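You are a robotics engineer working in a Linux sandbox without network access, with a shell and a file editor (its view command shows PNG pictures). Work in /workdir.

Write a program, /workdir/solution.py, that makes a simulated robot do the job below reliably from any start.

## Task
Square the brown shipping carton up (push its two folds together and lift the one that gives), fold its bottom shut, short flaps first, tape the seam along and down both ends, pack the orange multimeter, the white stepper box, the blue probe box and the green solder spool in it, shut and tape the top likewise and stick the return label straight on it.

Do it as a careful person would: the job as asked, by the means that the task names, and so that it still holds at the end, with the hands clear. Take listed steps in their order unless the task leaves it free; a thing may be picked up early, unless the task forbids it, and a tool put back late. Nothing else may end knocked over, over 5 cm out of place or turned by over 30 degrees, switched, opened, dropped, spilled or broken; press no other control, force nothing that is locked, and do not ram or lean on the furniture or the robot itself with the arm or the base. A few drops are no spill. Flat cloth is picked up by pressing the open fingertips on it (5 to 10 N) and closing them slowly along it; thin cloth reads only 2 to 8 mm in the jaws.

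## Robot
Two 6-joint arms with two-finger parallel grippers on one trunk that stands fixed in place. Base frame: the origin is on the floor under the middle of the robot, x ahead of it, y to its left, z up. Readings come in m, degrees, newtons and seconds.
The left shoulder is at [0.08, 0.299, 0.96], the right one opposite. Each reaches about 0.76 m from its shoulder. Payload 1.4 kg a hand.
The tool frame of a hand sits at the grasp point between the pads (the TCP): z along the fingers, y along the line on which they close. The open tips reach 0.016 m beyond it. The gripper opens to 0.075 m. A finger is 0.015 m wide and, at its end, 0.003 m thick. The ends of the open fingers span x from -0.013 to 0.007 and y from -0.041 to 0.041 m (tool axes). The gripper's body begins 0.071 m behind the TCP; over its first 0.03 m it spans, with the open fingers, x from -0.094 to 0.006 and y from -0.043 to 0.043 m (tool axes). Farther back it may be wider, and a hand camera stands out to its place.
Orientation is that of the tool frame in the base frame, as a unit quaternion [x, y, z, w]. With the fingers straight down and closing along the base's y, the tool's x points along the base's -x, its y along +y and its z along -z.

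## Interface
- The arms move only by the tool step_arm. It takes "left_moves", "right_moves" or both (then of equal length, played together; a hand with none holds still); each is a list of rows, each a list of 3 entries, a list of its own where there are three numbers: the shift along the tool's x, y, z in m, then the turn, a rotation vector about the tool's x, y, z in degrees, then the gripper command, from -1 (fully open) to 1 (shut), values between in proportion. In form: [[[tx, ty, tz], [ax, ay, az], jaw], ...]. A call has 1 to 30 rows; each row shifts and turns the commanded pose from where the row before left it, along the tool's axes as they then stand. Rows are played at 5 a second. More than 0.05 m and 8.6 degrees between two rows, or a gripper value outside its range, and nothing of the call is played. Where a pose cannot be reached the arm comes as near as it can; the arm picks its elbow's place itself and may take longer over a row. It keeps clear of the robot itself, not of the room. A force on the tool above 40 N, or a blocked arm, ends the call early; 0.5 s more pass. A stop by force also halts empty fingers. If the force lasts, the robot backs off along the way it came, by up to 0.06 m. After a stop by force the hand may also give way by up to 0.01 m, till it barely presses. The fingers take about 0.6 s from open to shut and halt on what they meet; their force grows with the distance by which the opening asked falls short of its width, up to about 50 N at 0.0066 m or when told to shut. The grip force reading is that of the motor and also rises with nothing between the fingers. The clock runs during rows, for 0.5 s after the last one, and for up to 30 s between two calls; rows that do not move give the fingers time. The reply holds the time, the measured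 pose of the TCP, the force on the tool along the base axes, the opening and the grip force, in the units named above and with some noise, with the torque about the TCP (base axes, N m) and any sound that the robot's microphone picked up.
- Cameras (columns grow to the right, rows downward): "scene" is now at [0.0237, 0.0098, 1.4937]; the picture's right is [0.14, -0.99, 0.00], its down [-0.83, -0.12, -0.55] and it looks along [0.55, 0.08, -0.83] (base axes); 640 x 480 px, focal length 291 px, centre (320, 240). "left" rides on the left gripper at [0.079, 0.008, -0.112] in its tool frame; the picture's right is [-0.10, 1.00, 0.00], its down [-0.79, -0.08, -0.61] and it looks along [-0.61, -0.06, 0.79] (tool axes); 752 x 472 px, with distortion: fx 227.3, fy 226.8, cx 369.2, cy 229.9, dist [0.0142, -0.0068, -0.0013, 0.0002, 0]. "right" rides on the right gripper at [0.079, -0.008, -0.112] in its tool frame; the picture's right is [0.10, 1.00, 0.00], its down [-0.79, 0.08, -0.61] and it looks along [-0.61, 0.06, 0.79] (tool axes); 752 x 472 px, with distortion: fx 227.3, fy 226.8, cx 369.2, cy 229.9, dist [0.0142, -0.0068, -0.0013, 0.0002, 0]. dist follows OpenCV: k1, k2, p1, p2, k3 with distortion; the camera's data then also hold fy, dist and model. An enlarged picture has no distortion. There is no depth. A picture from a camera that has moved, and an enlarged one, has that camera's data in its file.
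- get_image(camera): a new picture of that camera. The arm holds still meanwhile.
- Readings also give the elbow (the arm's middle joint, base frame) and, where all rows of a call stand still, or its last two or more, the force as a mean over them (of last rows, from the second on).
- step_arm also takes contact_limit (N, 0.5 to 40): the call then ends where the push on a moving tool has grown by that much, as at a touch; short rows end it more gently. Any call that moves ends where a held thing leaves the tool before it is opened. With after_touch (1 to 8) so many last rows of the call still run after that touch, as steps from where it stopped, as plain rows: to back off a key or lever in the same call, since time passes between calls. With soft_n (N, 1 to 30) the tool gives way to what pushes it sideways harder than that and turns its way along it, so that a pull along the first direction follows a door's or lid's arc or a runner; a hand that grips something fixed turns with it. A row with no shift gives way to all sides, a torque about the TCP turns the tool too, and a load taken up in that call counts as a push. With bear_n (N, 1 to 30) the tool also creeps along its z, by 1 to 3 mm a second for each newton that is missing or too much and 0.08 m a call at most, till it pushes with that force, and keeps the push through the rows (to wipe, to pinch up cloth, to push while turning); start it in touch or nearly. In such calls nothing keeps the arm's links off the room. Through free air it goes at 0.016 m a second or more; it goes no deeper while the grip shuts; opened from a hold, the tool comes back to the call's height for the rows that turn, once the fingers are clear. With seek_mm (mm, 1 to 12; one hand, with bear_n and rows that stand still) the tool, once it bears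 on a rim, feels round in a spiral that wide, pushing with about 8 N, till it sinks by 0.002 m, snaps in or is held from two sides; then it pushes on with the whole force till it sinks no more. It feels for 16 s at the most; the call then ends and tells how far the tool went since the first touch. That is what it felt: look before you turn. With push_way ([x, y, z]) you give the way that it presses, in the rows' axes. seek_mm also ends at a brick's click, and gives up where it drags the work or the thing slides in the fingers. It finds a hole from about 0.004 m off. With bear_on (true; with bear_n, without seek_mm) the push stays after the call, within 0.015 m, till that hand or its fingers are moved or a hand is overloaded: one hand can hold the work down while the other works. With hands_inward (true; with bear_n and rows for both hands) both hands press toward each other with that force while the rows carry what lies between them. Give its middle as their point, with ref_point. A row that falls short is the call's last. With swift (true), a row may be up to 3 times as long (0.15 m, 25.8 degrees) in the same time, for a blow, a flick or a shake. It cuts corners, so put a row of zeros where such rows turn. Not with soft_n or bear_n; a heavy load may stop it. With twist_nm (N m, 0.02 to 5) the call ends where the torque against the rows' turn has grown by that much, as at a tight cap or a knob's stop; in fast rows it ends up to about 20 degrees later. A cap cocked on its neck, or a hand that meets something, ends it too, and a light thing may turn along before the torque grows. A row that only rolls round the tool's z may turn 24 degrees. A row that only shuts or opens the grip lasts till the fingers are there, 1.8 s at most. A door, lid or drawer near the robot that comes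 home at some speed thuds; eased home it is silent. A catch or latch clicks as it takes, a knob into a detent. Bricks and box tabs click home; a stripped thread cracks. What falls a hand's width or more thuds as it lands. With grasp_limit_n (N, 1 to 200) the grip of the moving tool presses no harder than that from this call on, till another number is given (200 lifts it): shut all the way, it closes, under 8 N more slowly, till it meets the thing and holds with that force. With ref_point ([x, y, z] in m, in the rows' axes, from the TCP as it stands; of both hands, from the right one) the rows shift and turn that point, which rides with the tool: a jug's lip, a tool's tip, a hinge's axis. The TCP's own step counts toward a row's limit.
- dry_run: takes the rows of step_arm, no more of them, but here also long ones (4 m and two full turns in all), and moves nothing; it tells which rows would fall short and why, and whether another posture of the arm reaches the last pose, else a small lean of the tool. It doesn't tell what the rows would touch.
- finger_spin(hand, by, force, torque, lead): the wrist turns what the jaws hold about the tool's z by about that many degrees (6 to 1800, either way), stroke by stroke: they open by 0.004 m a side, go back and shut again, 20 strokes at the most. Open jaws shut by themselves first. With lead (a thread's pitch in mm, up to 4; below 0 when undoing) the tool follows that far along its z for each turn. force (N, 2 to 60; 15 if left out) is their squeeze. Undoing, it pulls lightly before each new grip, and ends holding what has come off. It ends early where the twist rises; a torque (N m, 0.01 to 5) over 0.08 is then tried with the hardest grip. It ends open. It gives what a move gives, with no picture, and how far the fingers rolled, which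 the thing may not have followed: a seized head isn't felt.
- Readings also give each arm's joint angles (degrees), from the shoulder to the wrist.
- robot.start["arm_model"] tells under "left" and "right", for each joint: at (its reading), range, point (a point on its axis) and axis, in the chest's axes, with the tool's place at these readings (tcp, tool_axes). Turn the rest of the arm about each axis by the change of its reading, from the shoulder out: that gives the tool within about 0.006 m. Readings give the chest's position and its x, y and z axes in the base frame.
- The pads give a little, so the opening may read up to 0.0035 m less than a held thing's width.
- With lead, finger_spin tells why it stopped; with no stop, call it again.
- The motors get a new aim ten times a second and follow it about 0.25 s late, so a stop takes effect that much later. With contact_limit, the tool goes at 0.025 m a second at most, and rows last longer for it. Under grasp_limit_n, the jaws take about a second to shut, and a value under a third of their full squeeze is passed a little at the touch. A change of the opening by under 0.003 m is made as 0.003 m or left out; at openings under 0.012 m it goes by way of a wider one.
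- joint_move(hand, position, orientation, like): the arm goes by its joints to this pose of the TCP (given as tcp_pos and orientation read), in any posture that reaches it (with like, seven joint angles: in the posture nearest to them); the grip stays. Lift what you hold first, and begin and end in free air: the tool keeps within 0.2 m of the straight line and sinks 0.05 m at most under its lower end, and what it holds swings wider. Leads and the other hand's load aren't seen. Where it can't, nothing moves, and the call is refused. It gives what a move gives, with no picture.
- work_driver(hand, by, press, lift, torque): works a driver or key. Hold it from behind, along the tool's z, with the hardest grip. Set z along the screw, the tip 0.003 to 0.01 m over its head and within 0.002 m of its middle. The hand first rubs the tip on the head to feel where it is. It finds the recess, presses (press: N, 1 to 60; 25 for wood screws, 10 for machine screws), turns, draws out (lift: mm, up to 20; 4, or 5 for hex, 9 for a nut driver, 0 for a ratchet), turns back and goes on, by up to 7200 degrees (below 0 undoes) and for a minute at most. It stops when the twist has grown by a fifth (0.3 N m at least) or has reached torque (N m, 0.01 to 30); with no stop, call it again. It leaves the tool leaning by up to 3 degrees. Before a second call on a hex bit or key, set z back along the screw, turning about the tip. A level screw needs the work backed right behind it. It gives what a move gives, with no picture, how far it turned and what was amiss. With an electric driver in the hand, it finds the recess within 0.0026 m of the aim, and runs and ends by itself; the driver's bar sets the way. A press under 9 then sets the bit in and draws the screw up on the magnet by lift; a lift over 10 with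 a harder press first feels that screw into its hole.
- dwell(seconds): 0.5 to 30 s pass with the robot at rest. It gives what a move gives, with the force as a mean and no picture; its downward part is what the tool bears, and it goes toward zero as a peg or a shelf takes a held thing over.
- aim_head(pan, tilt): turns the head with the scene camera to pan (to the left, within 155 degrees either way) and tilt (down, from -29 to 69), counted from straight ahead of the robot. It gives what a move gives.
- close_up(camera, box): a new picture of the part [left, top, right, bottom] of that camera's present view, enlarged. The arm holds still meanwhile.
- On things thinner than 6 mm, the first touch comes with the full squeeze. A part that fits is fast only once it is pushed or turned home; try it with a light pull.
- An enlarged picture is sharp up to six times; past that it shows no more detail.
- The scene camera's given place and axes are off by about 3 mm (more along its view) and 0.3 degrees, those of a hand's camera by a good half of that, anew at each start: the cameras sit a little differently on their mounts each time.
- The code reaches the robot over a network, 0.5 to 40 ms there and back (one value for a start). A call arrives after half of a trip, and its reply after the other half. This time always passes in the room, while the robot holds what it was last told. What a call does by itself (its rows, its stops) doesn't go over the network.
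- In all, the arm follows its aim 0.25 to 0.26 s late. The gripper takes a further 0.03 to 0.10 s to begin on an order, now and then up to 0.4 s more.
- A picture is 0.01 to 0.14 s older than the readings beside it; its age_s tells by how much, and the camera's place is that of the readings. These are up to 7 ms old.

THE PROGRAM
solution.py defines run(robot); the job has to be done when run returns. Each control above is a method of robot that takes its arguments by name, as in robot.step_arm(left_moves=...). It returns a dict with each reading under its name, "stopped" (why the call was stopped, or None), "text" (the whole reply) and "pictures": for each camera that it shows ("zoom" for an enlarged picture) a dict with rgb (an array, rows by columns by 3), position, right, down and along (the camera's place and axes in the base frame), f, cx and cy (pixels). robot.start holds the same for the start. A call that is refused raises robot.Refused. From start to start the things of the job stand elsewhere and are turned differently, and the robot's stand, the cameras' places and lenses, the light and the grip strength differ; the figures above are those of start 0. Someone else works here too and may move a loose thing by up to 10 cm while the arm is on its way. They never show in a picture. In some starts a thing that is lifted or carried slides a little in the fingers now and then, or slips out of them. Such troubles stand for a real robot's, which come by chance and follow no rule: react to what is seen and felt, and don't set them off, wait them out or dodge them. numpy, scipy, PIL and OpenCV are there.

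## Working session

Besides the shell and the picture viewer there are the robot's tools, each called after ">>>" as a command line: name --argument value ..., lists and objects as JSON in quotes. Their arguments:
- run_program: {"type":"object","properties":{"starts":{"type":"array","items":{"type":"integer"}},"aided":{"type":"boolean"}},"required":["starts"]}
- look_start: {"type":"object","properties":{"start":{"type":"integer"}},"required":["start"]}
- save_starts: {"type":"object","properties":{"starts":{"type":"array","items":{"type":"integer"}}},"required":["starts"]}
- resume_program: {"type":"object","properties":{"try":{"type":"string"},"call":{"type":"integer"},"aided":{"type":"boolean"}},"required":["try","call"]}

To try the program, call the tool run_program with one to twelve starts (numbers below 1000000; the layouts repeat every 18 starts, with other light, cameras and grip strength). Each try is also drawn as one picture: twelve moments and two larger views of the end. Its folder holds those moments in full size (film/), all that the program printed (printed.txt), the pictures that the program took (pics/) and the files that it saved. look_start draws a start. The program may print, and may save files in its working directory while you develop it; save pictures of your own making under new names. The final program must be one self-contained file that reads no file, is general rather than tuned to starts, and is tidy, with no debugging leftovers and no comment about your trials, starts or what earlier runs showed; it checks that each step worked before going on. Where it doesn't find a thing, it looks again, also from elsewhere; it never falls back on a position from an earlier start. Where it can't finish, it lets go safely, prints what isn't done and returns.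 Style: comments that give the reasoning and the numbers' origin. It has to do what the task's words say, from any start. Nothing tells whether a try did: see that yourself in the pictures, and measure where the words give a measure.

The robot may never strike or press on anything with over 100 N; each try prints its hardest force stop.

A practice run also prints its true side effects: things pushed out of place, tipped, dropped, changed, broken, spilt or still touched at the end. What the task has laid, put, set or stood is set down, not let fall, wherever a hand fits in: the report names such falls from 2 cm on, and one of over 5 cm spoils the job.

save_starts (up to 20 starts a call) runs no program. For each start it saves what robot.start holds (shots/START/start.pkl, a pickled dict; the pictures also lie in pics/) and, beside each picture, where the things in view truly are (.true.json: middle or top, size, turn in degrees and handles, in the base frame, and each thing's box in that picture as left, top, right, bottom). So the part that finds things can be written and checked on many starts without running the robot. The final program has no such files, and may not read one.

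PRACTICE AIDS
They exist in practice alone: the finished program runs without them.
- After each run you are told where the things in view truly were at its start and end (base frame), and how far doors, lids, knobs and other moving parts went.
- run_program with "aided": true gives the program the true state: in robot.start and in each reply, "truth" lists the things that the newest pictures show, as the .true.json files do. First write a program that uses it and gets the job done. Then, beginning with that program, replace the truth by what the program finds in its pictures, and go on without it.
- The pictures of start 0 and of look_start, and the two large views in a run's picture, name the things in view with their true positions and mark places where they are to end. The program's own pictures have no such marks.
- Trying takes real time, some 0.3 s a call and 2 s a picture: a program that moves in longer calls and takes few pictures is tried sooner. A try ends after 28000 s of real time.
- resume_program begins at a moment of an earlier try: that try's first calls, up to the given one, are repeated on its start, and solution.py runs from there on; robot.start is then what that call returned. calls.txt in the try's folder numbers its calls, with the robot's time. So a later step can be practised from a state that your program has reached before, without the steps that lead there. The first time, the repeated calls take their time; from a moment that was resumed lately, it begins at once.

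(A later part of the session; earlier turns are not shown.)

```bash
cd /workdir && cat src/sight.py src/find.py
```

```text
from calib import *


def grown(mask, pixels):
    return cv2.dilate(mask.astype(np.uint8), cv2.getStructuringElement(cv2.MORPH_ELLIPSE, (2 * pixels + 1,) * 2)) > 0


def closed(image, pixels):
    return cv2.morphologyEx(image.astype(np.float32), cv2.MORPH_CLOSE, np.ones((2 * pixels + 1,) * 2, np.uint8))


def outline(cam, points):
    return cv2.convexHull(np.round(16 * np.clip(cam.project(points), -5000, 5000)).astype(np.int32))


def painted(cam, marks):
    mask = np.zeros(cam.rgb.shape[:2], np.uint8)
    for block, value in marks:
        cv2.fillConvexPoly(mask, outline(cam, block.corners), value, cv2.LINE_8, 4)
    return mask > 0


def drawn(cam, thing):
    """Where the thing shows its colour; the slots between the carton's flaps are filled in."""
    mask = painted(cam, thing.marks())
    return closed(mask, 7) > 0 if thing.colour == "card" else mask


def in_view(rig, cam):
    """The pixels that no arm, and nothing in a hand, hides."""
    mask = np.ones(cam.rgb.shape[:2], np.uint8)
    for hand in HANDS:
        T, width, load = rig.at(hand), rig.width(hand), rig.arm[hand].load
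        balls = arm_balls(hand, T, hand_balls(hand, width))
        depth = apply(inv(cam.T), balls[:, :3])[:, 2]
        shown = (depth > 0.1) & (np.linalg.norm(cam.T[:3, 3] - T[:3, 3]) > 0.15)
        for centre, radius in zip(cam.project(balls[shown, :3]), (cam.K[0, 0] * (balls[:, 3] + 0.012) / depth)[shown]):
            cv2.circle(mask, tuple(np.round(centre).astype(int).tolist()), int(radius), 0, -1)
        fingers = [[(x + grow, side * (width / 2 + out), z + abs(grow)) for x, z, thick in FINGER for out in (-0.002, thick + 0.003) for grow in (-0.002, 0.002)] for side in (1, -1)]
        plate = list(product((-0.096, 0.008), (-0.046, 0.046), (-0.066, -0.09)))
        for part in fingers + [plate] + [load[:, :3]] * bool(len(load)):
            if apply(inv(cam.T) @ T, part)[:, 2].min() > 0.01:
                cv2.fillConvexPoly(mask, outline(cam, apply(T, part)), 0, cv2.LINE_8, 4)
    return mask > 0


def look_at(rig, point, half):
    """An enlarged head-camera picture that reaches about half metres above and below the point."""
    cam = rig.overview
    height, width = cam.rgb.shape[:2]
    reach = min(height / 2, cam.K[0, 0] * half / apply(inv(cam.T), point)[2]) * vec(width / height, 1)
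    centre = np.clip(cam.project(point), reach, vec(width, height) - reach)
    return rig.look("scene", np.r_[centre - reach, centre + reach])


def carried_over(image, source, cam):
    """An image of one camera as another one in the same place sees it."""
    H = cam.K @ cam.T[:3, :3].T @ source.T[:3, :3] @ np.linalg.inv(source.K)
    return cv2.warpPerspective(image.astype(np.float32), H, cam.rgb.shape[1::-1])


def top_view(cam, centre, half, scale):
    """The picture as if the camera looked straight down, scale metres to a pixel at centre: a thing then keeps its
    size and shape wherever it lies. half is the reach along x and y."""
    view = copy(cam)
    view.T = pose(cam.T[:3, 3], np.column_stack([-LEFT, -AHEAD, -UP]))
    view.K = np.diag([(cam.T[2, 3] - centre[2]) / scale] * 2 + [1.0])
    size = np.round(2 * np.broadcast_to(half, 2)[::-1] / scale).astype(int)
    view.K[:2, 2] = size / 2 - view.project(centre)
    view.rgb = np.empty((size[1], size[0], 3))
    view.rgb = carried_over(cam.rgb, cam, view)
    return view


def tint(rig, cam, colour, scale):
    """How much of the colour each pixel has: about 0 for the bare table and 1 for a thing of that colour."""
    red, green, blue = np.moveaxis(cv2.GaussianBlur(cam.rgb.astype(np.float32), (0, 0), 1.0) / rig.grey.astype(np.float32), -1, 0)
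    total = red + green + blue + 0.15
    if colour == "white":
        return closed(np.minimum(np.minimum(red, green), blue), max(2, round(0.003 / scale))) - 1
    if colour == "foot":
        # The leaflet may stand in shade, but it always is about half again as light as the table just before it.
        rows = round(0.006 / scale)
        return np.clip(2.5 * np.log(np.roll(blue + 0.05, rows, 0) / np.roll(blue + 0.05, -rows, 0)), 0, 1)
    if colour == "card":
        # The card's dark cut edges have no colour of their own.
        card = red - blue > 0.125 * total
        return closed(card | (grown(card, 10) & (total < 0.72 * closed(total, 5))), 7)
    return np.clip({"orange": (red - blue) / 0.45, "blue": (blue - red) / 0.3, "green": (green - np.maximum(red, blue)) / 0.15}[colour] / total, 0, 1.2)


def search(view, tinted, known, guess, yaws, allowed):
    """The place and turn at which the thing's picture correlates best with the known pixels of a top view.
    allowed(x, y) tells where its frame may be."""
    anchor = np.round(view.project(guess.T[:3, 3])).astype(int)
    pixels = np.dstack(np.meshgrid(*map(np.arange, tinted.shape[::-1])))
    shifts = view.at_height(pixels, guess.T[2, 3]) - view.at_height(anchor, guess.T[2, 3])
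    possible = allowed(guess.x + shifts[..., 0], guess.y + shifts[..., 1])
    weight = known.astype(np.float32)
    best = (-np.inf, guess)
    for yaw in yaws:
        shape = drawn(view, replace(guess, yaw=yaw))
        # The thing itself and a rim round it, a fifth as wide as it is.
        around = grown(closed(shape, 25) > 0, int(np.clip(0.2 * np.sqrt(shape.sum()), 5, 12)))
        around[anchor[1], anchor[0]] = True
        left, top, width, height = cv2.boundingRect(around.astype(np.uint8))

        def summed(image, kernel):
            kernel = kernel[top:top + height, left:left + width].astype(np.float32)
            return cv2.filter2D(image, -1, kernel, anchor=(int(anchor[0] - left), int(anchor[1] - top)), borderType=cv2.BORDER_CONSTANT)

        count = summed(weight, around) + 1
        share, mean = summed(weight, shape) / count, summed(weight * tinted, around) / count
        # The small constants keep a faint pattern, or a few pixels of one, from scoring well.
        spread = np.maximum(summed(weight * tinted ** 2, around) / count - mean ** 2, 0) + 0.02
        score = (summed(weight * tinted, shape) / count - share * mean) / np.sqrt(spread * (np.abs(share * (1 - share)) + 0.01))
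        score = np.where(possible, score * np.abs(count / around.sum()) ** 0.3, -1)
        at = np.unravel_index(score.argmax(), score.shape)
        if score[at] > best[0]:
            best = (score[at], replace(guess, x=guess.x + shifts[at][0], y=guess.y + shifts[at][1], yaw=float(yaw)))
    return best[1]


def fit(cam, seen, known, guess, steps, blurs):
    """Change the guess's fields (by about their steps at a time) until its picture covers the seen pixels."""
    size = (seen.shape[1] // 2, seen.shape[0] // 2)

    def soft(mask, blur):
        return cv2.GaussianBlur(cv2.resize((mask * known).astype(np.float32), size, interpolation=cv2.INTER_AREA), (0, 0), blur / 2).ravel()

    def model(x):
        return replace(guess, **{name: getattr(guess, name) + step * value for (name, step), value in zip(steps.items(), x)})

    x = np.zeros(len(steps))
    for blur in blurs:
        target = soft(seen, blur)
        for _ in range(6):
            present = soft(drawn(cam, model(x)), blur)
            slope = np.array([soft(drawn(cam, model(x + e)), blur) - present for e in np.eye(len(x))])
            normal = slope @ slope.T
            change = np.linalg.solve(normal + (0.002 * normal.max() + 1e-6) * np.eye(len(x)), slope @ (target - present))
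            x += np.clip(change, -blur, blur)
            if np.abs(change).max() < 0.03 * blur:
                break
    return model(x)


def rims(shape, band):
    """The pixels about band inside an outline, and those as far outside."""
    depth = cv2.distanceTransform(np.uint8(shape), cv2.DIST_L2, 3) - cv2.distanceTransform(np.uint8(~shape), cv2.DIST_L2, 3)
    return [np.abs(depth - side * band) < band / 2 for side in (1, -1)]


def agreement(shape, seen, known, band):
    """The share of the inner rim that is seen, less that of the outer rim; 0 if most of the outline is hidden."""
    inside, outside = rims(shape, band)
    if min((inside & known).sum() / (inside.sum() + 1), (outside & known).sum() / (outside.sum() + 1)) < 0.25:
        return 0.0
    return float(seen[inside & known].mean() - seen[outside & known].mean())
from sight import *

# Someone may move a thing by 0.1 m.
MOVED_BY = 0.125
# An outline that is rightly fitted agrees to 0.7 or more, a wrong one to 0.3 or less.
GOOD_MATCH = 0.55


def hidden_by_others(rig, view, name):
    return painted(view, [(block, 1) for thing in ("carton", "gun") if thing != name and thing in rig.world for block in rig.world[thing].blocks()])


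def spot(rig, cam, name, guess, half, allowed, turn=180):
    """Look for a thing in a picture, within half (along x and y) of the guess and turned by up to turn from it.
    Gives it with the agreement of its outline."""
    free = in_view(rig, cam)

    def prepared(thing, half, scale):
        top = max(block.corners[:, 2].max() for block, _ in thing.marks())
        view = top_view(cam, (thing.x, thing.y, min(top, TABLE + FEEDER_HEIGHT)), half, scale)
        known = carried_over(free, cam, view) > 0.99
        return view, tint(rig, view, thing.colour, scale), ~grown(~known | hidden_by_others(rig, view, name), 3)

    reach = 0.02 + max(np.linalg.norm(block.corners[:, :2] - (guess.x, guess.y), axis=1).max() for block, _ in guess.marks())
    turn = min(turn, guess.turns / 2)
    thing = search(*prepared(guess, np.add(half, reach), 0.002), guess, guess.yaw + np.unique(np.linspace(-turn, turn, 1 + 2 * max(6, int(turn / 9)))), allowed)
    view, tinted, known = prepared(thing, reach, 0.0008)
    shape = drawn(view, thing)
    known &= grown(shape, 14)
    inside, outside = [tinted[part & known] for part in (shape, ~shape)]
    if min(len(inside), len(outside)) < 100 or np.median(inside) - np.median(outside) < 0.2:
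        return thing, 0.0
    seen = tinted > (np.median(inside) + np.median(outside)) / 2
    thing = fit(view, seen, known, thing, dict(x=0.002, y=0.002, yaw=1.5 * bool(thing.turns)), (8, 4, 2))
    return thing, agreement(drawn(view, thing), seen, known, 6 if name == "carton" else 3)


def near(thing):
    return lambda x, y: np.hypot(x - thing.x, y - thing.y) < MOVED_BY


def on_table(rig, x, y, margin=0.0):
    return (x > rig.table_edge + margin) & (x < 0.8) & (y > rig.table_sides[0] + margin) & (y < rig.table_sides[1] - margin)


def same_place(a, b, within=0.012):
    return np.hypot(a.x - b.x, a.y - b.y) < within and abs(a.yaw - b.yaw) < 6


def survey_table(rig):
    """The table's colour and its edges, from the head camera's whole view."""
    view = top_view(rig.overview, (0.45, 0, TABLE), (0.3, 0.75), 0.002)
    x, y = [view.at_height(np.outer(np.arange(count), way), TABLE)[:, axis] for axis, count, way in ((0, len(view.rgb), (0, 1)), (1, view.rgb.shape[1], (1, 0)))]
    # The bluer half of what lies before the robot is nearly all table.
    pixels = view.rgb[(x > 0.38) & (x < 0.62)][:, np.abs(y - 0.04) < 0.42].reshape(-1, 3)
    blueness = pixels[:, 2] / (pixels.sum(1) + 1)
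    rig.grey = np.median(pixels[blueness > np.median(blueness)], axis=0)
    light = np.minimum((view.rgb / rig.grey).min(-1), 0.7)
    # The floor before the table is dark, and so are the gaps between it and the benches on either side.
    across = np.median(light[:, np.abs(y) < 0.4], axis=1)
    rig.table_edge = x[3:-3][np.argmax((across[:-6] - across[6:]) * (x[3:-3] < 0.45))]
    along = np.percentile(light[(x > rig.table_edge + 0.02) & (x < rig.table_edge + 0.35)], 75, axis=0)[None]
    gap = (closed(along, 8) - along)[0]
    rig.table_sides = [y[np.argmax(gap * (np.abs(side * y - 0.48) < 0.16))] for side in (-1, 1)]
    # The benches hold other work, up to 0.075 m high and from 0.03 m beyond the table.
    benches = [Block("bench", pose((0.7, edge + side * 0.23, TABLE)), (0.8, 0.4, 0.15)) for side, edge in zip((-1, 1), rig.table_sides)]
    rig.world.update(table=Fixed(Block("table", pose((0.7, 0, TABLE - 0.05)), (0.9, 3.0, 0.1))), benches=Fixed(*benches),
                     trunk=Fixed(Block("arms' plate", pose((0, 0, 0.8)), (0.33, 0.76, 0.19))))


def see_again(rig, name, cam=None):
    """Look for a thing round where it was. Tells whether it is there."""
    guess = rig.world[name]
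    cam = cam or look_at(rig, guess.T[:3, 3], 0.26 if name == "gun" else 0.18)
    thing, agrees = spot(rig, cam, name, guess, MOVED_BY, near(guess), 45 if name in ("gun", "feeder") else 180)
    if agrees > GOOD_MATCH:
        rig.world[name] = thing
    return agrees > GOOD_MATCH


def views_of_table(rig):
    """Pictures of the whole table, each with the point that it looks at: from the head, then from the hands."""
    for y in (0.36, -0.34, 0.02):
        yield vec(0.5, y, TABLE), look_at(rig, vec(0.48, y, TABLE), 0.28)
    for hand, y in product(HANDS, (0.36, 0.12)):
        if rig.arm[hand].held is None:
            travel(rig, hand, pose((0.36, SIDE[hand] * y, 1.05), axes((0.9, 0, -1), UP)), OPEN)
            yield vec(0.5, SIDE[hand] * y, TABLE), rig.look(hand)
            park(rig, hand)


def find_anywhere(rig, name, guess, allowed, turn=180):
    best = (GOOD_MATCH, None)
    for count, (centre, cam) in enumerate(views_of_table(rig)):
        thing, agrees = spot(rig, cam, name, replace(guess, x=centre[0], y=centre[1]), 0.27, allowed, turn)
        best = max(best, (agrees, thing), key=lambda pair: pair[0])
        if best[1] and count >= 2:
            park(rig, *HANDS)
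            rig.world[name] = best[1]
            return best[1]
    raise Failed("the %s is not to be seen" % name)


def find(rig, name):
    """A loose thing's place from the head camera: where it was last, or else anywhere on the table."""
    if name not in rig.world or not see_again(rig, name):
        park(rig, *HANDS)
        rig.world.pop(name, None)
        guess = Item(0, 0, 0, name, ITEMS[name]) if name in ITEMS else {"gun": Gun, "feeder": Feeder}[name](0, 0, 0)
        find_anywhere(rig, name, guess, lambda x, y: on_table(rig, x, y, -0.02))
    return rig.world[name]


def look_round(rig):
    """Bring the places of the loose things up to date, as far as they are in view."""
    for side in (1, -1):
        names = [name for name in (*ITEMS, "gun", "feeder") if name in rig.world and side * rig.world[name].y > 0]
        if names:
            cam = look_at(rig, vec(0.48, side * 0.35, TABLE), 0.28)
            for name in names:
                see_again(rig, name, cam)


def come_over(rig, hand, name, above, width):
    """Bring the open hand to the pose above(thing) and look again from there, since the thing may have been moved."""
    rig.arm[hand].push_at, unseen = TIP, None
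    for _ in range(4):
        thing = rig.world[name]
        travel(rig, hand, above(thing), jaw_for(width))
        rig.settle(hand)
        # The hand's camera sees the label at too flat an angle to measure it well.
        if name == "feeder" and see_again(rig, name) or see_again(rig, name, rig.look(hand)):
            if same_place(thing, rig.world[name]):
                return rig.world[name]
        elif unseen and same_place(thing, unseen):
            return thing
        else:
            unseen = thing
            park(rig, hand)
            find(rig, name)
    raise Failed("the %s does not stay in its place" % name)


def carton_picture(rig, box, half):
    """A picture round the carton, its card pixels, and those pixels that can tell anything about it."""
    cam = look_at(rig, box.T[:3, 3] - box.way(z=WALL / 2), half)
    alike = [(block, 1) for name in ("gun", "multimeter") if name in rig.world for block in rig.world[name].blocks()]
    known = in_view(rig, cam) & ~grown(painted(cam, alike), 6) & (carried_over(rig.drawings, rig.overview, cam) < 0.3)
    return cam, tint(rig, cam, "card", None) > 0, known


def fit_carton(picture, guess, loose=(), widely=False):
    cam, seen, known = picture
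    if widely:
        view = top_view(cam, guess.T[:3, 3], 0.36, 0.0025)
        guess = search(view, carried_over(seen, cam, view), carried_over(known, cam, view) > 0.99, guess, guess.yaw + np.arange(-30, 31, 10), near(guess))
    box = fit(cam, seen, known, guess, dict(x=0.002, y=0.002, yaw=1.0) | dict.fromkeys(loose, 2.0), (16, 8, 4, 2))
    return agreement(drawn(cam, box), seen, known, 5), box


def see_carton(rig, *loose, otherwise=None):
    """Measure the carton's place and the named other fields; it may be lying as otherwise says instead."""
    guesses = [rig.world["carton"]] + [otherwise] * bool(otherwise)
    for widely, enough in ((False, 0.8), (True, 0.7), (True, 0.55)):
        picture = carton_picture(rig, guesses[0], 0.3 if widely else 0.19)
        agrees, box = max((fit_carton(picture, guess, loose, wide) for guess in guesses for wide in {False, widely}), key=lambda pair: pair[0])
        if agrees > enough:
            rig.world["carton"] = fit_carton(carton_picture(rig, box, 0.19), box, loose)[1] if widely else box
            return rig.world["carton"]
        if widely:
            park(rig, *[hand for hand in HANDS if rig.is_free(hand)])
    raise Failed("the carton is not to be seen as it should be")


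def carton_moved(rig):
    """With hands hovering over it, only a clearly better fit elsewhere counts."""
    box = rig.world["carton"]
    picture = cam, seen, known = carton_picture(rig, box, 0.26)
    agrees = agreement(drawn(cam, box), seen, known, 5)
    if agrees > 0.65:
        return False
    better, moved = fit_carton(picture, box, widely=True)
    if better < max(0.65, agrees + 0.2) or same_place(box, moved, 0.008):
        return False
    rig.world["carton"] = moved
    return True
```

```bash
cd /workdir && cat src/shape.py
```

```text
from find import *


def note(rig, **changes):
    """Tell the world model what has just been done to the carton."""
    rig.world["carton"] = replace(rig.world["carton"], **changes)
    return rig.world["carton"]


def work_place(rig, ahead, left, yaw):
    return dict(x=rig.place[0] + ahead, y=rig.place[1] + left, yaw=yaw)


def tumble_place(rig):
    """Where the carton is turned over: far enough out for level hands, short of the leaflet."""
    return dict(x=min(0.5, rig.world["leaflet"].x - 0.1), y=-0.02, yaw=0.0)


def between(box, place, share):
    return replace(box, **{key: getattr(box, key) + share * (value - getattr(box, key)) for key, value in place.items()})


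def middle(box):
    return box.T @ pose(-WALL / 2 * UP)


def tumbled(box, pitch, depth, lift):
    """The middle of a carton that is pitched forwards and would, without the lift, just touch the table."""
    low = depth * abs(np.cos(np.radians(pitch))) + (HALF_W + CARD / 2) * abs(np.sin(np.radians(pitch)))
    return pose((box.x, box.y, TABLE + low + lift), rot(UP, box.yaw) @ rot(LEFT, pitch))


def hover(rig, plan):
    """Bring the hands to the poses and openings that plan(carton) gives. The carton may be moved meanwhile."""
    for _ in range(4):
        poses = plan(rig.world["carton"])
        for hand, (T, width) in poses.items():
            rig.arm[hand].push_at = TIP
            travel(rig, hand, T, jaw_for(width))
        if not carton_moved(rig):
            return rig.world["carton"]
        park(rig, *poses)
        see_carton(rig)
    raise Failed("the carton does not stay in its place")


def pinch(rig, hand, grasp, back, opening=0.04):
    """Take a flap between the jaws at grasp(carton), coming in against back (in the carton's axes)."""
    box = hover(rig, lambda box: {hand: (shifted(grasp(box), box.way(*back)), opening)})
    rig.reach({hand: grasp(box)}, speed=0.015)
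    need(0.0012 < rig.shut(hand) < 0.006, "the %s hand has missed its flap" % hand)
    return box


def let_go(rig, hand, back, opening=0.03):
    rig.press({hand: NO_PUSH}, 2)
    rig.open(hand, opening)
    rig.move({hand: shifted(rig.goal(hand), back)}, speed=0.02)


def lift_off(rig, hand, back):
    start = rig.goal(hand)
    rig.move({hand: [shifted(start, 0.003 * UP)] * 2}, push={hand: NO_PUSH})
    rig.move({hand: shifted(start, back)})


def slide(rig, hand, place):
    """Take the carton, held by a flap, across the table; 3 mm of lift keep its edges from catching."""
    box = rig.world["carton"]
    own = inv(box.T) @ rig.goal(hand)
    path = [between(box, place, share).T @ own for share in np.linspace(0, 1, 7)]
    rig.press({hand: NO_PUSH}, 2)
    rig.move({hand: [shifted(T, 0.003 * UP) for T in path] + path[-1:]}, speed=0.008, turn=3)
    rig.settle(hand)
    note(rig, **place)
    return see_carton(rig)


# Squaring. The left fingertips stand on the table against the left fold; the upper tip of the slightly open right
# hand goes into the groove of the right fold, which is the one that can rise.
PRY_OPENING = 0.013
FOLD_TIP = {"left": vec(0.005, -0.003, 0.016), "right": vec(0.005, PRY_OPENING / 2 + 0.003, 0.016)}


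def seat(box):
    """A frame on the table under the middle of the wall that the carton lies on."""
    return pose((box.x, box.y, TABLE), rot(UP, box.yaw)) @ pose(-HALF_W * np.sin(np.radians(box.skew)) * LEFT)


def at_fold(S, hand, style, y, z):
    along, lean, tilt = style
    R = S[:3, :3] @ rot(AHEAD, -SIDE[hand] * lean) @ rot(LEFT, -tilt) @ axes(-UP, -AHEAD)
    return pose(apply(S, (along, y, z)) - R @ FOLD_TIP[hand], R)


def fold_arc(angle):
    """Where the right fingertip is (across, up) when the right wall has risen by this angle."""
    return -0.108 - 0.15 * np.cos(np.radians(angle)), 0.0035 + 0.15 * np.sin(np.radians(angle))


def fold_ways(box, hand):
    """The hand's ways to work at its fold: the place along the fold, its outward lean and its forward tilt."""
    stations = {"left": [(0.112, 0.003), (0.1, 0.003), (-0.01, 0.015)],
                "right": [(-0.268, 0.0095), fold_arc(45), fold_arc(90), fold_arc(90) - vec(0.11, 0), fold_arc(146) - vec(0.11, 0)]}[hand]
    return [(200 * abs(along) + 0.4 * abs(lean - 30) + 0.1 * abs(tilt - 30), hand, [at_fold(seat(box), hand, (along, lean, tilt), *p) for p in stations], (along, lean, tilt))
            for along, lean, tilt in product((0, -0.02), (30, 23), (30, 20, 40, 48))]


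def fold_styles(rig, box):
    styles = {hand: best_way(rig, fold_ways(box, hand), PRY_OPENING, skip=("carton", "table")) for hand in HANDS}
    need(all(styles.values()), "there is no room at the carton's folds")
    return styles


def flat_place(rig):
    """Where the flat carton is best squared: straight, in the middle of the arms' reach, with room beside both folds."""
    box, others = rig.world["carton"], on_top(rig.world, "carton")
    tightest = min(0.006, apart(box, others))
    # The hands keep their poses relative to the carton wherever it lies.
    hands = [[(cost, moved_balls(inv(seat(box)) @ poses[0], hand_balls(hand, PRY_OPENING))) for cost, _, poses, _ in fold_ways(box, hand)] for hand in HANDS]
    best = (np.inf, None)
    places = [(150 * abs(x - 0.48) + 40 * abs(y - 0.04) + 0.3 * abs(yaw), dict(x=x, y=y, yaw=yaw))
              for x, y, yaw in product(np.arange(0.42, 0.5, 0.015), np.arange(-0.07, 0.16, 0.0125), (0, -8, 8, -15, 15))]
    for cost, place in sorted(places, key=lambda pair: pair[0]):
        moved = replace(box, **place)
        cost += 1000 * max(0, 0.02 - apart(moved, others))
        for ways in hands:
            if cost < best[0]:
                cost += min(extra + 1000 * max(0, 0.016 - clearance(moved_balls(seat(moved), balls), others)) for extra, balls in ways)
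        if cost < best[0]:
            cost += 3000 * max(0, tightest - min(apart(between(box, place, share), others) for share in (0.15, 0.3, 0.6)))
            best = min(best, (cost, place), key=lambda pair: pair[0])
    return best[1]


def drag_flat(rig):
    """Pull the flat carton into place under the edges of the open pads, which grip it better than the table does."""
    def fingers(box, hand, lean, tilt, z=0.0):
        frame = pose((box.x, box.y, TABLE + 3 * CARD + z), rot(UP, box.yaw))
        return leaning(frame @ pose(R=rot(UP, 90)), apply(frame, (-0.02, 0.03 * SIDE[hand], 0)), lean, SIDE[hand] * tilt, own=vec(0.004, 0, 0.016))

    for _ in range(3):
        box, place = rig.world["carton"], flat_place(rig)
        if same_place(box, replace(box, **place), 0.012):
            break
        ways = [(0.2 * abs(lean - 25) + 0.5 * tilt, hand, [fingers(b, hand, lean, tilt) for b in (box, replace(box, **place))], (hand, lean, tilt))
                for hand, lean, tilt in product(HANDS, (15, 25, 35), (0,))]
        style = best_way(rig, ways, MAX_OPENING, skip=("carton", "table"))
        need(style, "no hand reaches the flat carton")
        hand = style[0]
        box = hover(rig, lambda box: {hand: (fingers(box, *style, 0.05), MAX_OPENING)})
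        rig.reach({hand: fingers(box, *style, 0.012)})
        rig.move({hand: [fingers(box, *style)] * 3}, speed=0.005, push={hand: -6 * UP})
        # Friction takes some 3 N, by which the soft arm would fall short.
        shift = vec(place["x"] - box.x, place["y"] - box.y, 0)
        pull = 3 * shift / max(0.02, np.linalg.norm(shift)) - 6 * UP
        rig.move({hand: [fingers(between(box, place, share), *style) for share in (0.1, 0.4, 0.7, 1, 1)]}, speed=0.008, turn=3, push={hand: [pull] * 5})
        rig.press({hand: -2 * UP})
        lift_off(rig, hand, 0.05 * UP)
        note(rig, **place)
        park(rig, hand)
        see_carton(rig, "skew", otherwise=box)


def square_up(rig):
    box = see_carton(rig, "skew")
    if abs(box.skew) < 12:
        return
    if box.skew < -80:
        drag_flat(rig)
        box = rig.world["carton"]
    risen = max(0.0, 90 + box.skew)
    start = {"left": vec(0.106, 0.003), "right": vec(-0.2615, 0.0095) if risen < 8 else vec(*fold_arc(risen))}

    def tips(box, style, out, up):
        return {h: at_fold(seat(box), h, style[h], *(start[h] + (SIDE[h] * out, up))) for h in HANDS}

    def squeeze(force, left_down, right_down):
        return {"left": S[:3, :3] @ vec(0, -force, -left_down), "right": S[:3, :3] @ vec(0, force, -right_down)}

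    box = hover(rig, lambda box: {h: (T, PRY_OPENING * (h == "right")) for h, T in tips(box, fold_styles(rig, box), 0.012, 0.05).items()})
    S, style = seat(box), fold_styles(rig, box)
    for hand in HANDS:
        rig.arm[hand].push_at = FOLD_TIP[hand]
    rig.reach(tips(box, style, 0.01, 0.015), speed=0.015)
    rig.reach(tips(box, style, 0.008, 0.004))
    rig.move({h: [T] * 3 for h, T in tips(box, style, 0.008, 0).items()}, push=squeeze(0, 2, 2))
    seated = tips(box, style, 0, 0)
    rig.move(seated, speed=0.003, push=squeeze(3, 2, 2))
    # The fingertip snaps into the groove at about 5 N, which may set off a force stop. The flat creases then hold
    # until the squeeze is some 15 N with the fold lifted by a centimetre.
    for force, lift in ((5, 0), (6.5, 0), (8, 0), (8, 1), (11, 1), (13, 1), (15, 1), (17, 1), (19, 1)):
        if apply(inv(S) @ rig.at("right"), FOLD_TIP["right"])[2] < 0.022:
            rig.move({"left": [seated["left"]] * 4, "right": [shifted(seated["right"], 0.012 * lift * UP)] * 4}, push=squeeze(force, 6, 2 - 2 * lift), may_stop=True)
    # The squeeze has shifted the carton a little: the left fingertips tell where its fold is now.
    S = S @ pose((apply(inv(S) @ rig.at("left"), FOLD_TIP["left"])[1] - 0.1015) * LEFT)

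    def swing_wall(angles, forces, left=None, bear=0.0, down=0.0):
        # The push leads from the rising fold to the anchored one, so that the carton is neither lifted nor dragged.
        leads = [force * unit((0, 0.22 + 0.15 * np.cos(a), -0.15 * np.sin(a))) for a, force in zip(np.radians(angles), forces)]
        paths = {"right": [at_fold(S, "right", style["right"], *fold_arc(a)) for a in angles]}
        if left is not None:
            paths["left"] = [at_fold(S, "left", style["left"], *left)] * len(angles)
        rig.move(paths, speed=0.008, push={"right": [S[:3, :3] @ lead - down * UP for lead in leads],
                                           "left": [S[:3, :3] @ vec(0, -0.7 * lead[1], -bear) for lead in leads]})

    for angles in ((12, 12, 20, 20, 30), (45, 60, 75, 90, 90)):
        angles = np.maximum(angles, risen)
        swing_wall(angles, np.interp(angles, (12, 20, 30, 45, 60, 75), (16, 13, 9, 7, 5, 4)), (0.1005, 0.003), bear=6)
        note(rig, skew=angles[-1] - 90.0)
        note(rig, **dict(zip("xy", apply(S, HALF_W * np.sin(np.radians(angles[-1] - 90)) * LEFT))))
        need(abs(see_carton(rig, "skew").skew + 90 - angles[-1]) < 15, "the carton has not opened")
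    # The creases spring back by some 55 degrees, so they are bent as far past square. To have room for that, the carton
    # first goes to the right end of the patch that it lay on.
    swing_wall([90] * 2, [3] * 2, (0.1035, 0.003))
    swing_wall([90] * 2, [3] * 2, (0.1025, 0.015))
    S = S @ pose(-0.11 * LEFT)
    swing_wall([90] * 2, [3] * 2, (0.1005, 0.015))
    swing_wall([92] * 2, [2] * 2, down=5)
    rig.move({"left": [at_fold(S, "left", style["left"], *p) for p in ((0.12, 0.035), (0.21, 0.14))]}, push={"left": NO_PUSH})
    swing_wall((105, 120, 135, 146, 146, 146), [2] * 6, down=4)
    swing_wall((130, 115, 100, 85, 70), [0] * 5)
    rig.move({"right": shifted(rig.goal("right"), S[:3, :3] @ vec(0, -0.03, 0.06))})
    note(rig, x=S[0, 3], y=S[1, 3], skew=-6.0)
    park(rig, *HANDS)
    need(abs(see_carton(rig, "skew").skew) < 12, "the carton has not stayed square")


def raising(box, place, hand, lean, pitch):
    """The grasp on the upper long flap of the lying carton, and the path that stands it up with that end on top.
    The hand comes pitched down a little; as its jaws shut, the carton tips by as much on its far edge."""
    def own(pitch):
        return inv(middle(box)) @ leaning(box.T, box.on_flap("far", 0, 0.045, 0, SIDE[hand] * (lean - 25) / 1000), SIDE[hand] * lean, pitch, 90 - 90 * SIDE[hand])

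    depth = WALL / 2 + (CARD / 2 if box.under else FLAP)
    edge = apply(middle(box), (-HALF_W - CARD / 2, 0, -depth))
    x, y, _ = edge + rot(box.way(y=1), pitch) @ (middle(box)[:3, 3] - edge)
    path = [tumbled(between(replace(box, x=x, y=y), place, min(1, 1.3 * share)), (pitch - 90) * (1 - share), depth,
                    0.025 * abs(np.sin(np.pi * share)) ** 0.6) @ own(0) for share in np.linspace(0, 1, 9)]
    grasp = shifted(middle(box) @ own(pitch), -0.003 * UP)
    return [shifted(grasp, box.way(0.012, 0.03 * SIDE[hand], 0.04)), grasp] + path


def stand_up(rig):
    box = see_carton(rig, "skew", otherwise=replace(rig.world["carton"], lying=False))
    if not box.lying:
        return
    place = work_place(rig, -0.015, 0.03, 0.0)
    ways = [(abs(pitch - 15) + 0.1 * abs(lean - 40), hand, raising(box, place, hand, lean, pitch), (hand, lean, pitch))
            for hand, lean, pitch in product(HANDS, (25, 35, 45, 55, 62), (10, 15, 20, 25))]
    way = best_way(rig, ways, 0.05, skip=("carton",))
    need(way, "no hand can raise the carton where it lies")
    hand = way[0]
    box = pinch(rig, hand, lambda box: raising(box, place, *way)[1], (0.012, 0.03 * SIDE[hand], 0.04), 0.05)
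    rig.move({hand: raising(box, place, *way)[2:]}, speed=0.01, turn=4)
    rig.settle(hand)
    let_go(rig, hand, note(rig, lying=False, **place).way(0, 0.02 * SIDE[hand], 0.06))
    park(rig, hand)
    need(not see_carton(rig, "skew", otherwise=replace(box, **place)).lying, "the carton has not stood up")


def clasp(rig, spot, pitches, places):
    """Squeeze the carton with 8 N at a spot (x, z from its middle) of both end walls, and take its middle through the
    places(carton). Each open hand, pitched by the first of the pitches that suits it, straddles an edge, so that it
    bears with its outer pad, which grips where the backs of the fingers would slide."""
    pads = {hand: vec(-0.0015, SIDE[hand] * MAX_OPENING / 2, 0.016) for hand in HANDS}

    def own(hand, pitch, out):
        R = rot(LEFT, pitch) @ rot(UP, -SIDE[hand] * 36) @ axes(AHEAD, -UP)
        return pose(vec(spot[0], 0, spot[1]) + rot(LEFT, pitch) @ vec(-0.4 * out, SIDE[hand] * (HALF_L + CARD / 2 + out), 0) - R @ pads[hand], R)

    def both(C, out):
        return {hand: C @ own(hand, pitch[hand], out) for hand in HANDS}

    pitch = {hand: best_way(rig, [(cost, hand, [C @ own(hand, angle, 0) for C in places(rig.world["carton"])], angle) for cost, angle in enumerate(pitches)],
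                            MAX_OPENING, skip=("carton",)) for hand in HANDS}
    need(all(pitch.values()), "the hands cannot clasp the carton")
    box = hover(rig, lambda box: {h: (shifted(T, 0.06 * UP), MAX_OPENING) for h, T in both(middle(box), 0.03).items()})
    path = places(box)
    for hand in HANDS:
        rig.arm[hand].push_at = pads[hand]
    rig.reach({h: [T, both(middle(box), 0.012)[h]] for h, T in both(middle(box), 0.025).items()}, speed=0.02)
    rig.move(both(middle(box), 0), speed=0.004)
    rig.press({h: -SIDE[h] * box.way(y=8) for h in HANDS}, 4)
    rig.move({h: [both(C, 0)[h] for C in path] for h in HANDS}, speed=0.008, turn=3, push={h: [-SIDE[h] * 8 * C[:3, 1] for C in path] for h in HANDS})
    rig.press(dict.fromkeys(HANDS, NO_PUSH), 4)
    rig.move(both(path[-1], 0.025), speed=0.008)
    rig.move({h: shifted(T, 0.08 * UP) for h, T in both(path[-1], 0.035).items()})


def swivel(rig, place):
    """Turn the shut carton on the table, and then shift it."""
    def places(box):
        turned = [replace(box, yaw=yaw) for yaw in np.linspace(box.yaw, place["yaw"], 6)]
        return [middle(b) for b in turned + [replace(box, **place)]]

    clasp(rig, (0.024 - HALF_W, 0.022), (60, 40, 30, 22), places)
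    note(rig, **place)
    park(rig, *HANDS)
    return see_carton(rig)


def tip_over(rig):
    """Lay the carton, taped end up, on its far side. Held near its near side, it swings up to 30 degrees ahead of the
    hands, so these turn by only 65 degrees and then let it down flat."""
    def tipped(box):
        return Carton(box.x - 0.04, box.y, box.yaw, -box.skew, lying=True, under=90)

    def places(box):
        steps = [(pitch, 0.02) for pitch in (0, 10, 20, 30, 45, 55, 65)] + [(65, 0), (65, -0.038)]
        return [tumbled(replace(box, x=box.x - 0.02 * pitch / 65), pitch, WALL / 2 + FLAP, lift) for pitch, lift in steps]

    box = rig.world["carton"]
    if box.lying or (box := see_carton(rig, otherwise=tipped(box))).lying:
        return
    if not same_place(box, replace(box, **tumble_place(rig)), 0.03):
        need(abs(swivel(rig, tumble_place(rig)).yaw) < 12, "the carton has not turned")
    clasp(rig, (0.03 - HALF_W, -0.005), (15, 20, 25), places)
    box = rig.world["carton"]
    rig.world["carton"] = tipped(box)
    park(rig, *HANDS)
    need(see_carton(rig, otherwise=box).lying, "the carton has not tipped over")
```

```bash
cd /workdir && cat src/flaps.py src/tape.py
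```

```text
from shape import *


def crease_force(name, angle):
    """What a fingertip 0.06 m from the hinge has to push with; a crease is stiffest just before it breaks."""
    if name in ("far", "near"):
        return np.interp(angle, (0, 15, 30, 60, 90), (0, 7, 8, 5, 4))
    return 4.2 * min(1, angle / 12)


def push_flap(rig, hand, name, finger, angles, forces=None):
    """Take a flap through these angles with a fingertip, while the other hand pushes back as hard."""
    box, holder = rig.world["carton"], other(hand)
    forces = [crease_force(name, a) for a in angles] if forces is None else forces
    # The push stays flatter than the flap's normal, so that friction never drags the fingertip down to the hinge.
    slopes = np.interp(angles, (0, 30, 60, 90, 180), (-5, 8, 45, 90, 180))
    pushes = np.array([-force * box.flap(name, slope)[:3, :3] @ OUT[name] for slope, force in zip(slopes, forces)])
    bearing = rig.arm[holder].push * UP
    rig.move({hand: [finger(box, a) for a in angles], holder: [rig.goal(holder)] * len(angles)}, speed=0.008,
             push={hand: pushes, holder: bearing - pushes * (1, 1, 0)})


def come_to_flap(rig, hand, finger, angle, width):
    """Bring the fingertip to just outside a flap that stands at this angle."""
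    box = hover(rig, lambda box: {hand: (shifted(finger(box, angle, 0.03), 0.04 * UP), width)})
    rig.reach({hand: finger(box, angle, 0.022)})
    rig.move({hand: finger(box, angle, 0.008)}, speed=0.008)


def far_corner(box, angle=0.0):
    """The left hand on the left corner of the far flap, low enough to stay out of the right hand's way."""
    return leaning(box.flap("far", angle), box.on_flap("far", angle, 0.035, 0, 0.082), 62)


def crease_short(rig, hand):
    """Bend the short flap on this hand's side well into the carton: from 122 degrees it springs back to about 60."""
    def finger(box, angle, off=0.006):
        reach = np.interp(angle, (0, 45, 90), (0.056, 0.066, 0.06))
        return leaning(box.T, box.on_flap(hand, angle, reach, off, 0.055), SIDE[hand] * 32, -20, 90 - 90 * SIDE[hand])

    come_to_flap(rig, hand, finger, 0, 0.0)
    for angles in ((0, 7, 15, 22, 30), (45, 60), (75, 90, 105, 122)):
        push_flap(rig, hand, hand, finger, angles)
    push_flap(rig, hand, hand, finger, (100, 75, 55), (2, 0, 0))
    box = note(rig, **{hand: 60.0})
    rig.move({hand: shifted(rig.goal(hand), box.way(0, 0.03 * SIDE[hand], 0.07))})


def shut_short_flaps(rig):
    """Crease both short flaps, press them down and trap them under the far long flap."""
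    box = see_carton(rig, "skew")
    if box.far > 20:
        return
    if box.left < 45:
        pinch(rig, "right", lambda box: leaning(box.T, box.on_flap("far", 0, 0.048, 0, -0.035), -50, 0, 180), (0, 0, 0.06))
        see_carton(rig, "skew")
        crease_short(rig, "left")
        see_carton(rig, "skew")
    pinch(rig, "left", far_corner, (0, 0.05, 0.03))
    if rig.arm["right"].jaw == SHUT:
        let_go(rig, "right", 0.07 * UP)
    if slide(rig, "left", work_place(rig, -0.015, -0.01, 10.0)).right < 45:
        crease_short(rig, "right")

    def bridge(box, z):
        # The fingers' slanted edges, laid level, span the gap between the two flaps.
        return leaning(box.T, apply(box.T, (-0.027, 0.056, z)), -40, own=vec(-0.008, 0, 0.016))

    see_carton(rig, "skew")
    box = hover(rig, lambda box: {"right": (bridge(box, 0.11), 0.0)})
    rig.arm["right"].push_at = vec(-0.05, 0, -0.02)
    rig.reach({"right": bridge(box, 0.05)})
    rig.move({"right": [bridge(box, -0.008)] * 3}, speed=0.008, push={"right": -6 * UP})
    need(rig.miss("right")[2] < 0.012, "the short flaps have not gone down")
    rig.press({"left": -5 * UP}, 2)
    rig.move({"left": [far_corner(box, a) for a in (8, 15, 22, 30, 30, 40, 50)]}, speed=0.008, turn=4)
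    rig.move({"right": [bridge(box, 0.02), shifted(bridge(box, 0.13), box.way(-0.015))]}, speed=0.012, push={"right": NO_PUSH})
    note(rig, far=50.0, left=85.0, right=85.0)
    park(rig, "right")
    # From 72 degrees the far flap springs back to about 35, which still holds the short ones.
    rig.move({"left": [far_corner(box, a) for a in (58, 65, 72, 72)]}, speed=0.008, turn=4)
    rig.move({"left": [far_corner(box, a) for a in (60, 48, 36)]}, speed=0.01, push={"left": NO_PUSH})
    let_go(rig, "left", box.way(0, 0.05, 0.02), 0.02)
    note(rig, far=35.0)
    park(rig, "left")
    need(see_carton(rig, "far").far > 20, "the far flap has not stayed bent")


def shut_long_flaps(rig):
    """Turn the carton so that the seam suits the tape gun, and crease both long flaps flat."""
    if see_carton(rig, "far", "near").near > 25:
        return
    pinch(rig, "right", lambda box: leaning(box.T, box.on_flap("near", 0, 0.035), -4, 0, 180), (0, 0, 0.06))
    box = slide(rig, "right", work_place(rig, 0, 0, 55.0))
    inner_tip = vec(0, -0.039, 0.016)

    def left_finger(box, angle, off=0.004):
        reach = np.interp(angle, (30, 60, 90), (0.064, 0.066, 0.062))
        return leaning(box.T, box.on_flap("far", angle, reach, off, 0.03), 45, np.interp(angle, (0, 90), (10, 25)), 0, inner_tip)

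    def right_finger(box, angle, off=0.005):
        return leaning(box.T, box.on_flap("near", angle, np.interp(angle, (0, 45, 90), (0.058, 0.066, 0.058)), off), -12, -45, -90)

    # The near flap jams on the short ones unless the far flap holds them right down.
    come_to_flap(rig, "left", left_finger, min(box.far, 45) - 5, MAX_OPENING)
    rig.arm["left"].push_at = inner_tip
    push_flap(rig, "left", "far", left_finger, (45, 60, 75, 90, 90), (2, 5, 5.5, 6, 6))
    rig.press({"left": -10 * UP}, 2, jaws={"left": jaw_for(0.064)})
    need(abs(rig.miss("left")[2]) < 0.012, "the far flap has not gone down")
    note(rig, far=90.0, left=90.0, right=90.0)
    let_go(rig, "right", 0.07 * UP)
    come_to_flap(rig, "right", right_finger, 0, 0.0)
    for angles in ((0, 7, 15), (22, 30), (45, 60), (75, 90, 90)):
        push_flap(rig, "right", "near", right_finger, angles)
    box = note(rig, far=50.0, near=42.0)
    rig.move({"right": [right_finger(box, a) for a in (70, 50, 40)] + [right_finger(box, 40, 0.04)]}, speed=0.01, push={"right": NO_PUSH})
    rig.move({"left": shifted(rig.goal("left"), box.way(0.02, 0, 0.08))}, speed=0.01, push={"left": NO_PUSH})
    park(rig, *HANDS)
    box = see_carton(rig, "far", "near")
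    need(min(box.far, box.near) > 25, "a long flap has not stayed bent")
from flaps import *

# The gun's weight in N (from the arm's sag under it) and the point where it acts.
GUN_WEIGHT, GUN_BALANCE = 4.0, vec(0.11, 0.01, 0)


def handle_grasp(tilt, along, camera_side):
    return pose((along, 0, -0.005), axes(rot(LEFT, -tilt) @ -UP, camera_side * AHEAD))


# Taping needs the camera on the roll's side of the hand. The wrist cannot turn that far where the gun is found, so
# the gun is first laid down across with the other grasp; that also clears the carton's place.
CARRY_GRASP, WORK_GRASP = handle_grasp(0, 0.02, -1), handle_grasp(15, 0.04, 1)
GUN_OPENING = 0.048
# The left hand presses the carton down with this many newtons while it is taped.
STEADYING = 12.0


def hold_gun(rig, grasp):
    """Let the arm's model know the gun in its jaws; grasp is the tool's pose in the gun's frame."""
    arm = rig.arm["right"]
    arm.hold("gun", gun_blocks(np.eye(4)), grasp)
    arm.weight, arm.weight_at, arm.push_at = GUN_WEIGHT, apply(inv(grasp), GUN_BALANCE), apply(inv(grasp), ROLLER)


def see_held_gun(rig):
    """The grasp as it is now."""
    need(abs(rig.width("right") - HANDLE_WIDTH) < 0.004, "the tape gun has slipped out")
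    return rig.arm["right"].grasp


def take_gun(rig, grasp):
    gun = come_over(rig, "right", "gun", lambda gun: shifted(gun.T @ grasp, 0.06 * UP), GUN_OPENING)
    rig.reach({"right": gun.T @ grasp}, speed=0.02)
    need(abs(rig.shut("right") - HANDLE_WIDTH) < 0.004, "the right hand has missed the tape gun")
    hold_gun(rig, grasp)
    rig.gun_home = rig.gun_home or gun
    del rig.world["gun"]
    rig.move({"right": shifted(gun.T @ grasp, 0.04 * UP)}, speed=0.008)


def put_gun(rig, gun):
    travel(rig, "right", shifted(gun.T @ rig.arm["right"].grasp, 0.04 * UP), speed=0.025)
    hold_gun(rig, see_held_gun(rig))
    T = gun.T @ rig.arm["right"].grasp
    rig.reach({"right": [shifted(T, 0.02 * UP), shifted(T, 0.002 * UP)]}, speed=0.008)
    rig.arm["right"].weight = 0.0
    rig.move({"right": [T] * 3})
    rig.open("right", GUN_OPENING)
    rig.world["gun"] = gun
    rig.move({"right": shifted(rig.goal("right"), 0.07 * UP)})
    park(rig, "right")


def gun_place(rig, guns, grasps, others):
    """The best of these (cost, gun) that has room among the others and that the hand can take by all the grasps."""
    ways = []
    for cost, gun in guns:
        poses = [shifted(gun.T @ grasp, up * UP) for grasp in grasps for up in (0, 0.06)]
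        if on_table(rig, *apply(gun.T, ROLL)[:2], 0.9 * ROLL_RADIUS) and min(rig.arm["right"].margin(T) for T in poses) > 1:
            gap = apart(gun, others)
            if gap > 0.006:
                ways.append((cost + 600 * max(0, 0.025 - gap), "right", poses, gun))
    return best_way(rig, ways, GUN_OPENING, skip=("gun", "carton", "table"), enough=(7, 0.012))


def gun_rest(rig):
    """A place for the gun that is clear of all the places that the carton will take."""
    box = replace(rig.world["carton"], lying=False)
    cartons = [replace(box, **work_place(rig, 0, 0, yaw)) for yaw in (-38, 0, 20, 38, 55)] + [replace(box, **tumble_place(rig))]
    guns = [(0.0, Gun(x, y, yaw)) for x, y, yaw in product(np.arange(0.26, 0.51, 0.02), np.arange(-0.54, -0.17, 0.02), (-100, -85, -70, -55, 40, 52, 64, 76, 88))]
    gun = gun_place(rig, guns, (CARRY_GRASP, WORK_GRASP), on_top(rig.world, "gun", "carton") + [block for box in cartons for block in box.blocks()])
    need(gun, "there is no free place for the tape gun")
    return gun


def lay_gun_ready(rig):
    rest = gun_rest(rig)
    take_gun(rig, CARRY_GRASP)
    put_gun(rig, rest)


def put_gun_back(rig):
    """Back to where it was found, or up to 0.03 m from there if the carton now stands too near."""
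    home = rig.gun_home
    guns = [(400 * np.hypot(dx, dy) + 0.3 * abs(turn), Gun(home.x + dx, home.y + dy, home.yaw + turn))
            for dx, dy, turn in product((0, -0.015, 0.015), (0, -0.012, -0.025), (0, -5, 5))]
    gun = gun_place(rig, guns, (CARRY_GRASP,), on_top(rig.world, "gun"))
    need(gun, "the tape gun's place is taken")
    take_gun(rig, CARRY_GRASP)
    put_gun(rig, gun)
    gun = find(rig, "gun")
    need(np.linalg.norm(apply(gun.T, ROLL) - apply(home.T, ROLL)) < 0.045, "the tape gun is not back in its place")


def hold_flaps_astride(rig):
    """One left fingertip on each long flap, at the end that is taped last."""
    def fingers(box, z):
        return leaning(box.T, apply(box.T, (0, 0.06, z + CARD / 2)), 50)

    box = hover(rig, lambda box: {"left": (fingers(box, 0.1), MAX_OPENING)})
    rig.reach({"left": fingers(box, 0.065)})
    for z, force, width in ((0.04, 2, 0.075), (0.02, 6, 0.065), (0.005, 9, 0.055), (0.002, STEADYING, 0.05)):
        rig.move({"left": [fingers(box, z)] * 2}, {"left": jaw_for(width)}, speed=0.008, push={"left": -force * UP})
    need(abs(rig.miss("left")[2]) < 0.012, "the long flaps have not gone down")
    return note(rig, far=90.0, near=90.0, left=90.0, right=90.0)


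def hold_beside_seam(rig, box):
    """Once the tape holds the flaps, the left hand makes way for the gun and only steadies the carton."""
    R = box.T[:3, :3] @ axes(rot(UP, 37) @ rot(LEFT, 57) @ -UP, -UP) @ rot(UP, -70)

    def fingers(z):
        return pose(apply(box.T, (0.058, 0.03, z + CARD / 2)) - R @ TIP, R)

    lift_off(rig, "left", box.way(0, 0.03, 0.04))
    rig.move({"left": fingers(0.04)}, {"left": SHUT})
    rig.reach({"left": fingers(0.012)})
    rig.move({"left": [fingers(0.002)] * 3}, speed=0.005, push={"left": -STEADYING * UP})


def draw_strip(rig, force):
    """One strip: up the far end wall, along the seam and down the near end wall. The roller bears on the walls with
    this force, and on the top with 2 N more, since friction in the big joints takes that much more of it. Tells
    whether the tape was heard to run on all three stretches without breaking."""
    def gun_at(y, z, tilt):
        # The roller's middle is at (y, z) in the carton's frame; the handle stands upright, tilted back by tilt.
        R = box.T[:3, :3] @ rot(UP, box.skew / 2) @ rot(AHEAD, tilt) @ np.column_stack([-UP, -LEFT, -AHEAD])
        return pose(apply(box.T, (0, y, z + CARD / 2)) - R @ ROLLER, R) @ rig.arm["right"].grasp

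    def roll(points, along=0.0, down=0.0, speed=0.005):
        # The left hand takes over half of the push, and the carton's friction on the table the rest.
        rig.move({"right": [gun_at(*point) for point in points], "left": [rig.goal("left")] * len(points)}, speed=speed, turn=3,
                 push={"right": box.way(0, along, -down), "left": box.way(0, -0.55 * along, -STEADYING)})

    box = hold_flaps_astride(rig)
    # The legs from the top and from the bottom meet at the wall's middle.
    end, top, leg = HALF_L + ROLLER_RADIUS, ROLLER_RADIUS - 0.002, -0.043
    travel(rig, "right", gun_at(-end - 0.02, 0.05, 5), speed=0.025)
    hold_gun(rig, see_held_gun(rig))
    rig.reach({"right": [gun_at(-end - 0.02, leg + 0.01, 5), gun_at(-end - 0.008, leg, 5)]}, speed=0.01)
    rig.sounds()
    roll([(-end, leg, 5)] * 6, along=force, speed=0.004)
    roll([(-end, -0.006, 5)] * 2, along=force)
    # The roller tells where the wall is now, should the carton have given way.
    gave = rig.miss("right") @ box.way(y=1) - 0.002
    box = note(rig, x=box.x + box.way(y=gave)[0], y=box.y + box.way(y=gave)[1])
    roll([(-end, -0.006, 5)] * 3)
    heard = [rig.sounds()]
    roll([(-end, top + 0.005, 5), (0.02 - end, top + 0.004, 5)])
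    roll([(0.02 - end, top, 5)] * 3, down=force + 2)
    need(rig.miss("right")[2] > -0.011, "the roller has missed the top")
    roll([(-0.04, top, 5)] * 2, down=force + 2)
    hold_beside_seam(rig, box)
    roll([(0.1, top, -25)] * 2, down=force + 2, speed=0.008)
    roll([(0.112, top, -30)] * 2, down=force + 2)
    roll([(0.112, top + 0.003, -30)] * 2)
    heard.append(rig.sounds())
    # Tilted by less than 40 degrees the blade would touch the wall; by over 55 the hand would meet the trunk.
    roll([(end + 0.005, top + 0.002, -40), (end + 0.005, -0.01, -49)])
    roll([(end, -0.012, -49)] * 5, along=-force)
    roll([(end, leg - 0.003, -49)] * 2, along=-force)
    roll([(end + 0.002, leg, -49)] * 3)
    heard.append(rig.sounds())
    # Backing off and lifting the gun draws the tape across its blade.
    roll([(end + 0.008, leg - 0.004, -49), (end + 0.035, leg, -30), (end + 0.05, -0.02, -10)])
    roll([(end + 0.05, 0.06, 5), (end + 0.05, 0.08, 5)], speed=0.01)
    lift_off(rig, "left", 0.05 * UP)
    park(rig, "left")
    return all("rip" in sounds for sounds in heard) and "snap" not in heard[1]


def tape_seam(rig):
    """The tape takes from about 4 N on. A faulty strip is covered with another, pressed harder."""
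    see_carton(rig, "far", "near")
    for force in (7.0, 8.0, 9.0):
        take_gun(rig, WORK_GRASP)
        rig.move({"right": shifted(rig.goal("right"), 0.14 * UP)}, speed=0.02)
        whole = draw_strip(rig, force)
        put_gun(rig, gun_rest(rig))
        box = see_carton(rig, "far", "near")
        if whole and min(box.far, box.near) > 75:
            note(rig, far=90.0, near=90.0)
            return
        print("the strip of tape is not whole")
    raise Failed("the tape does not hold")
```

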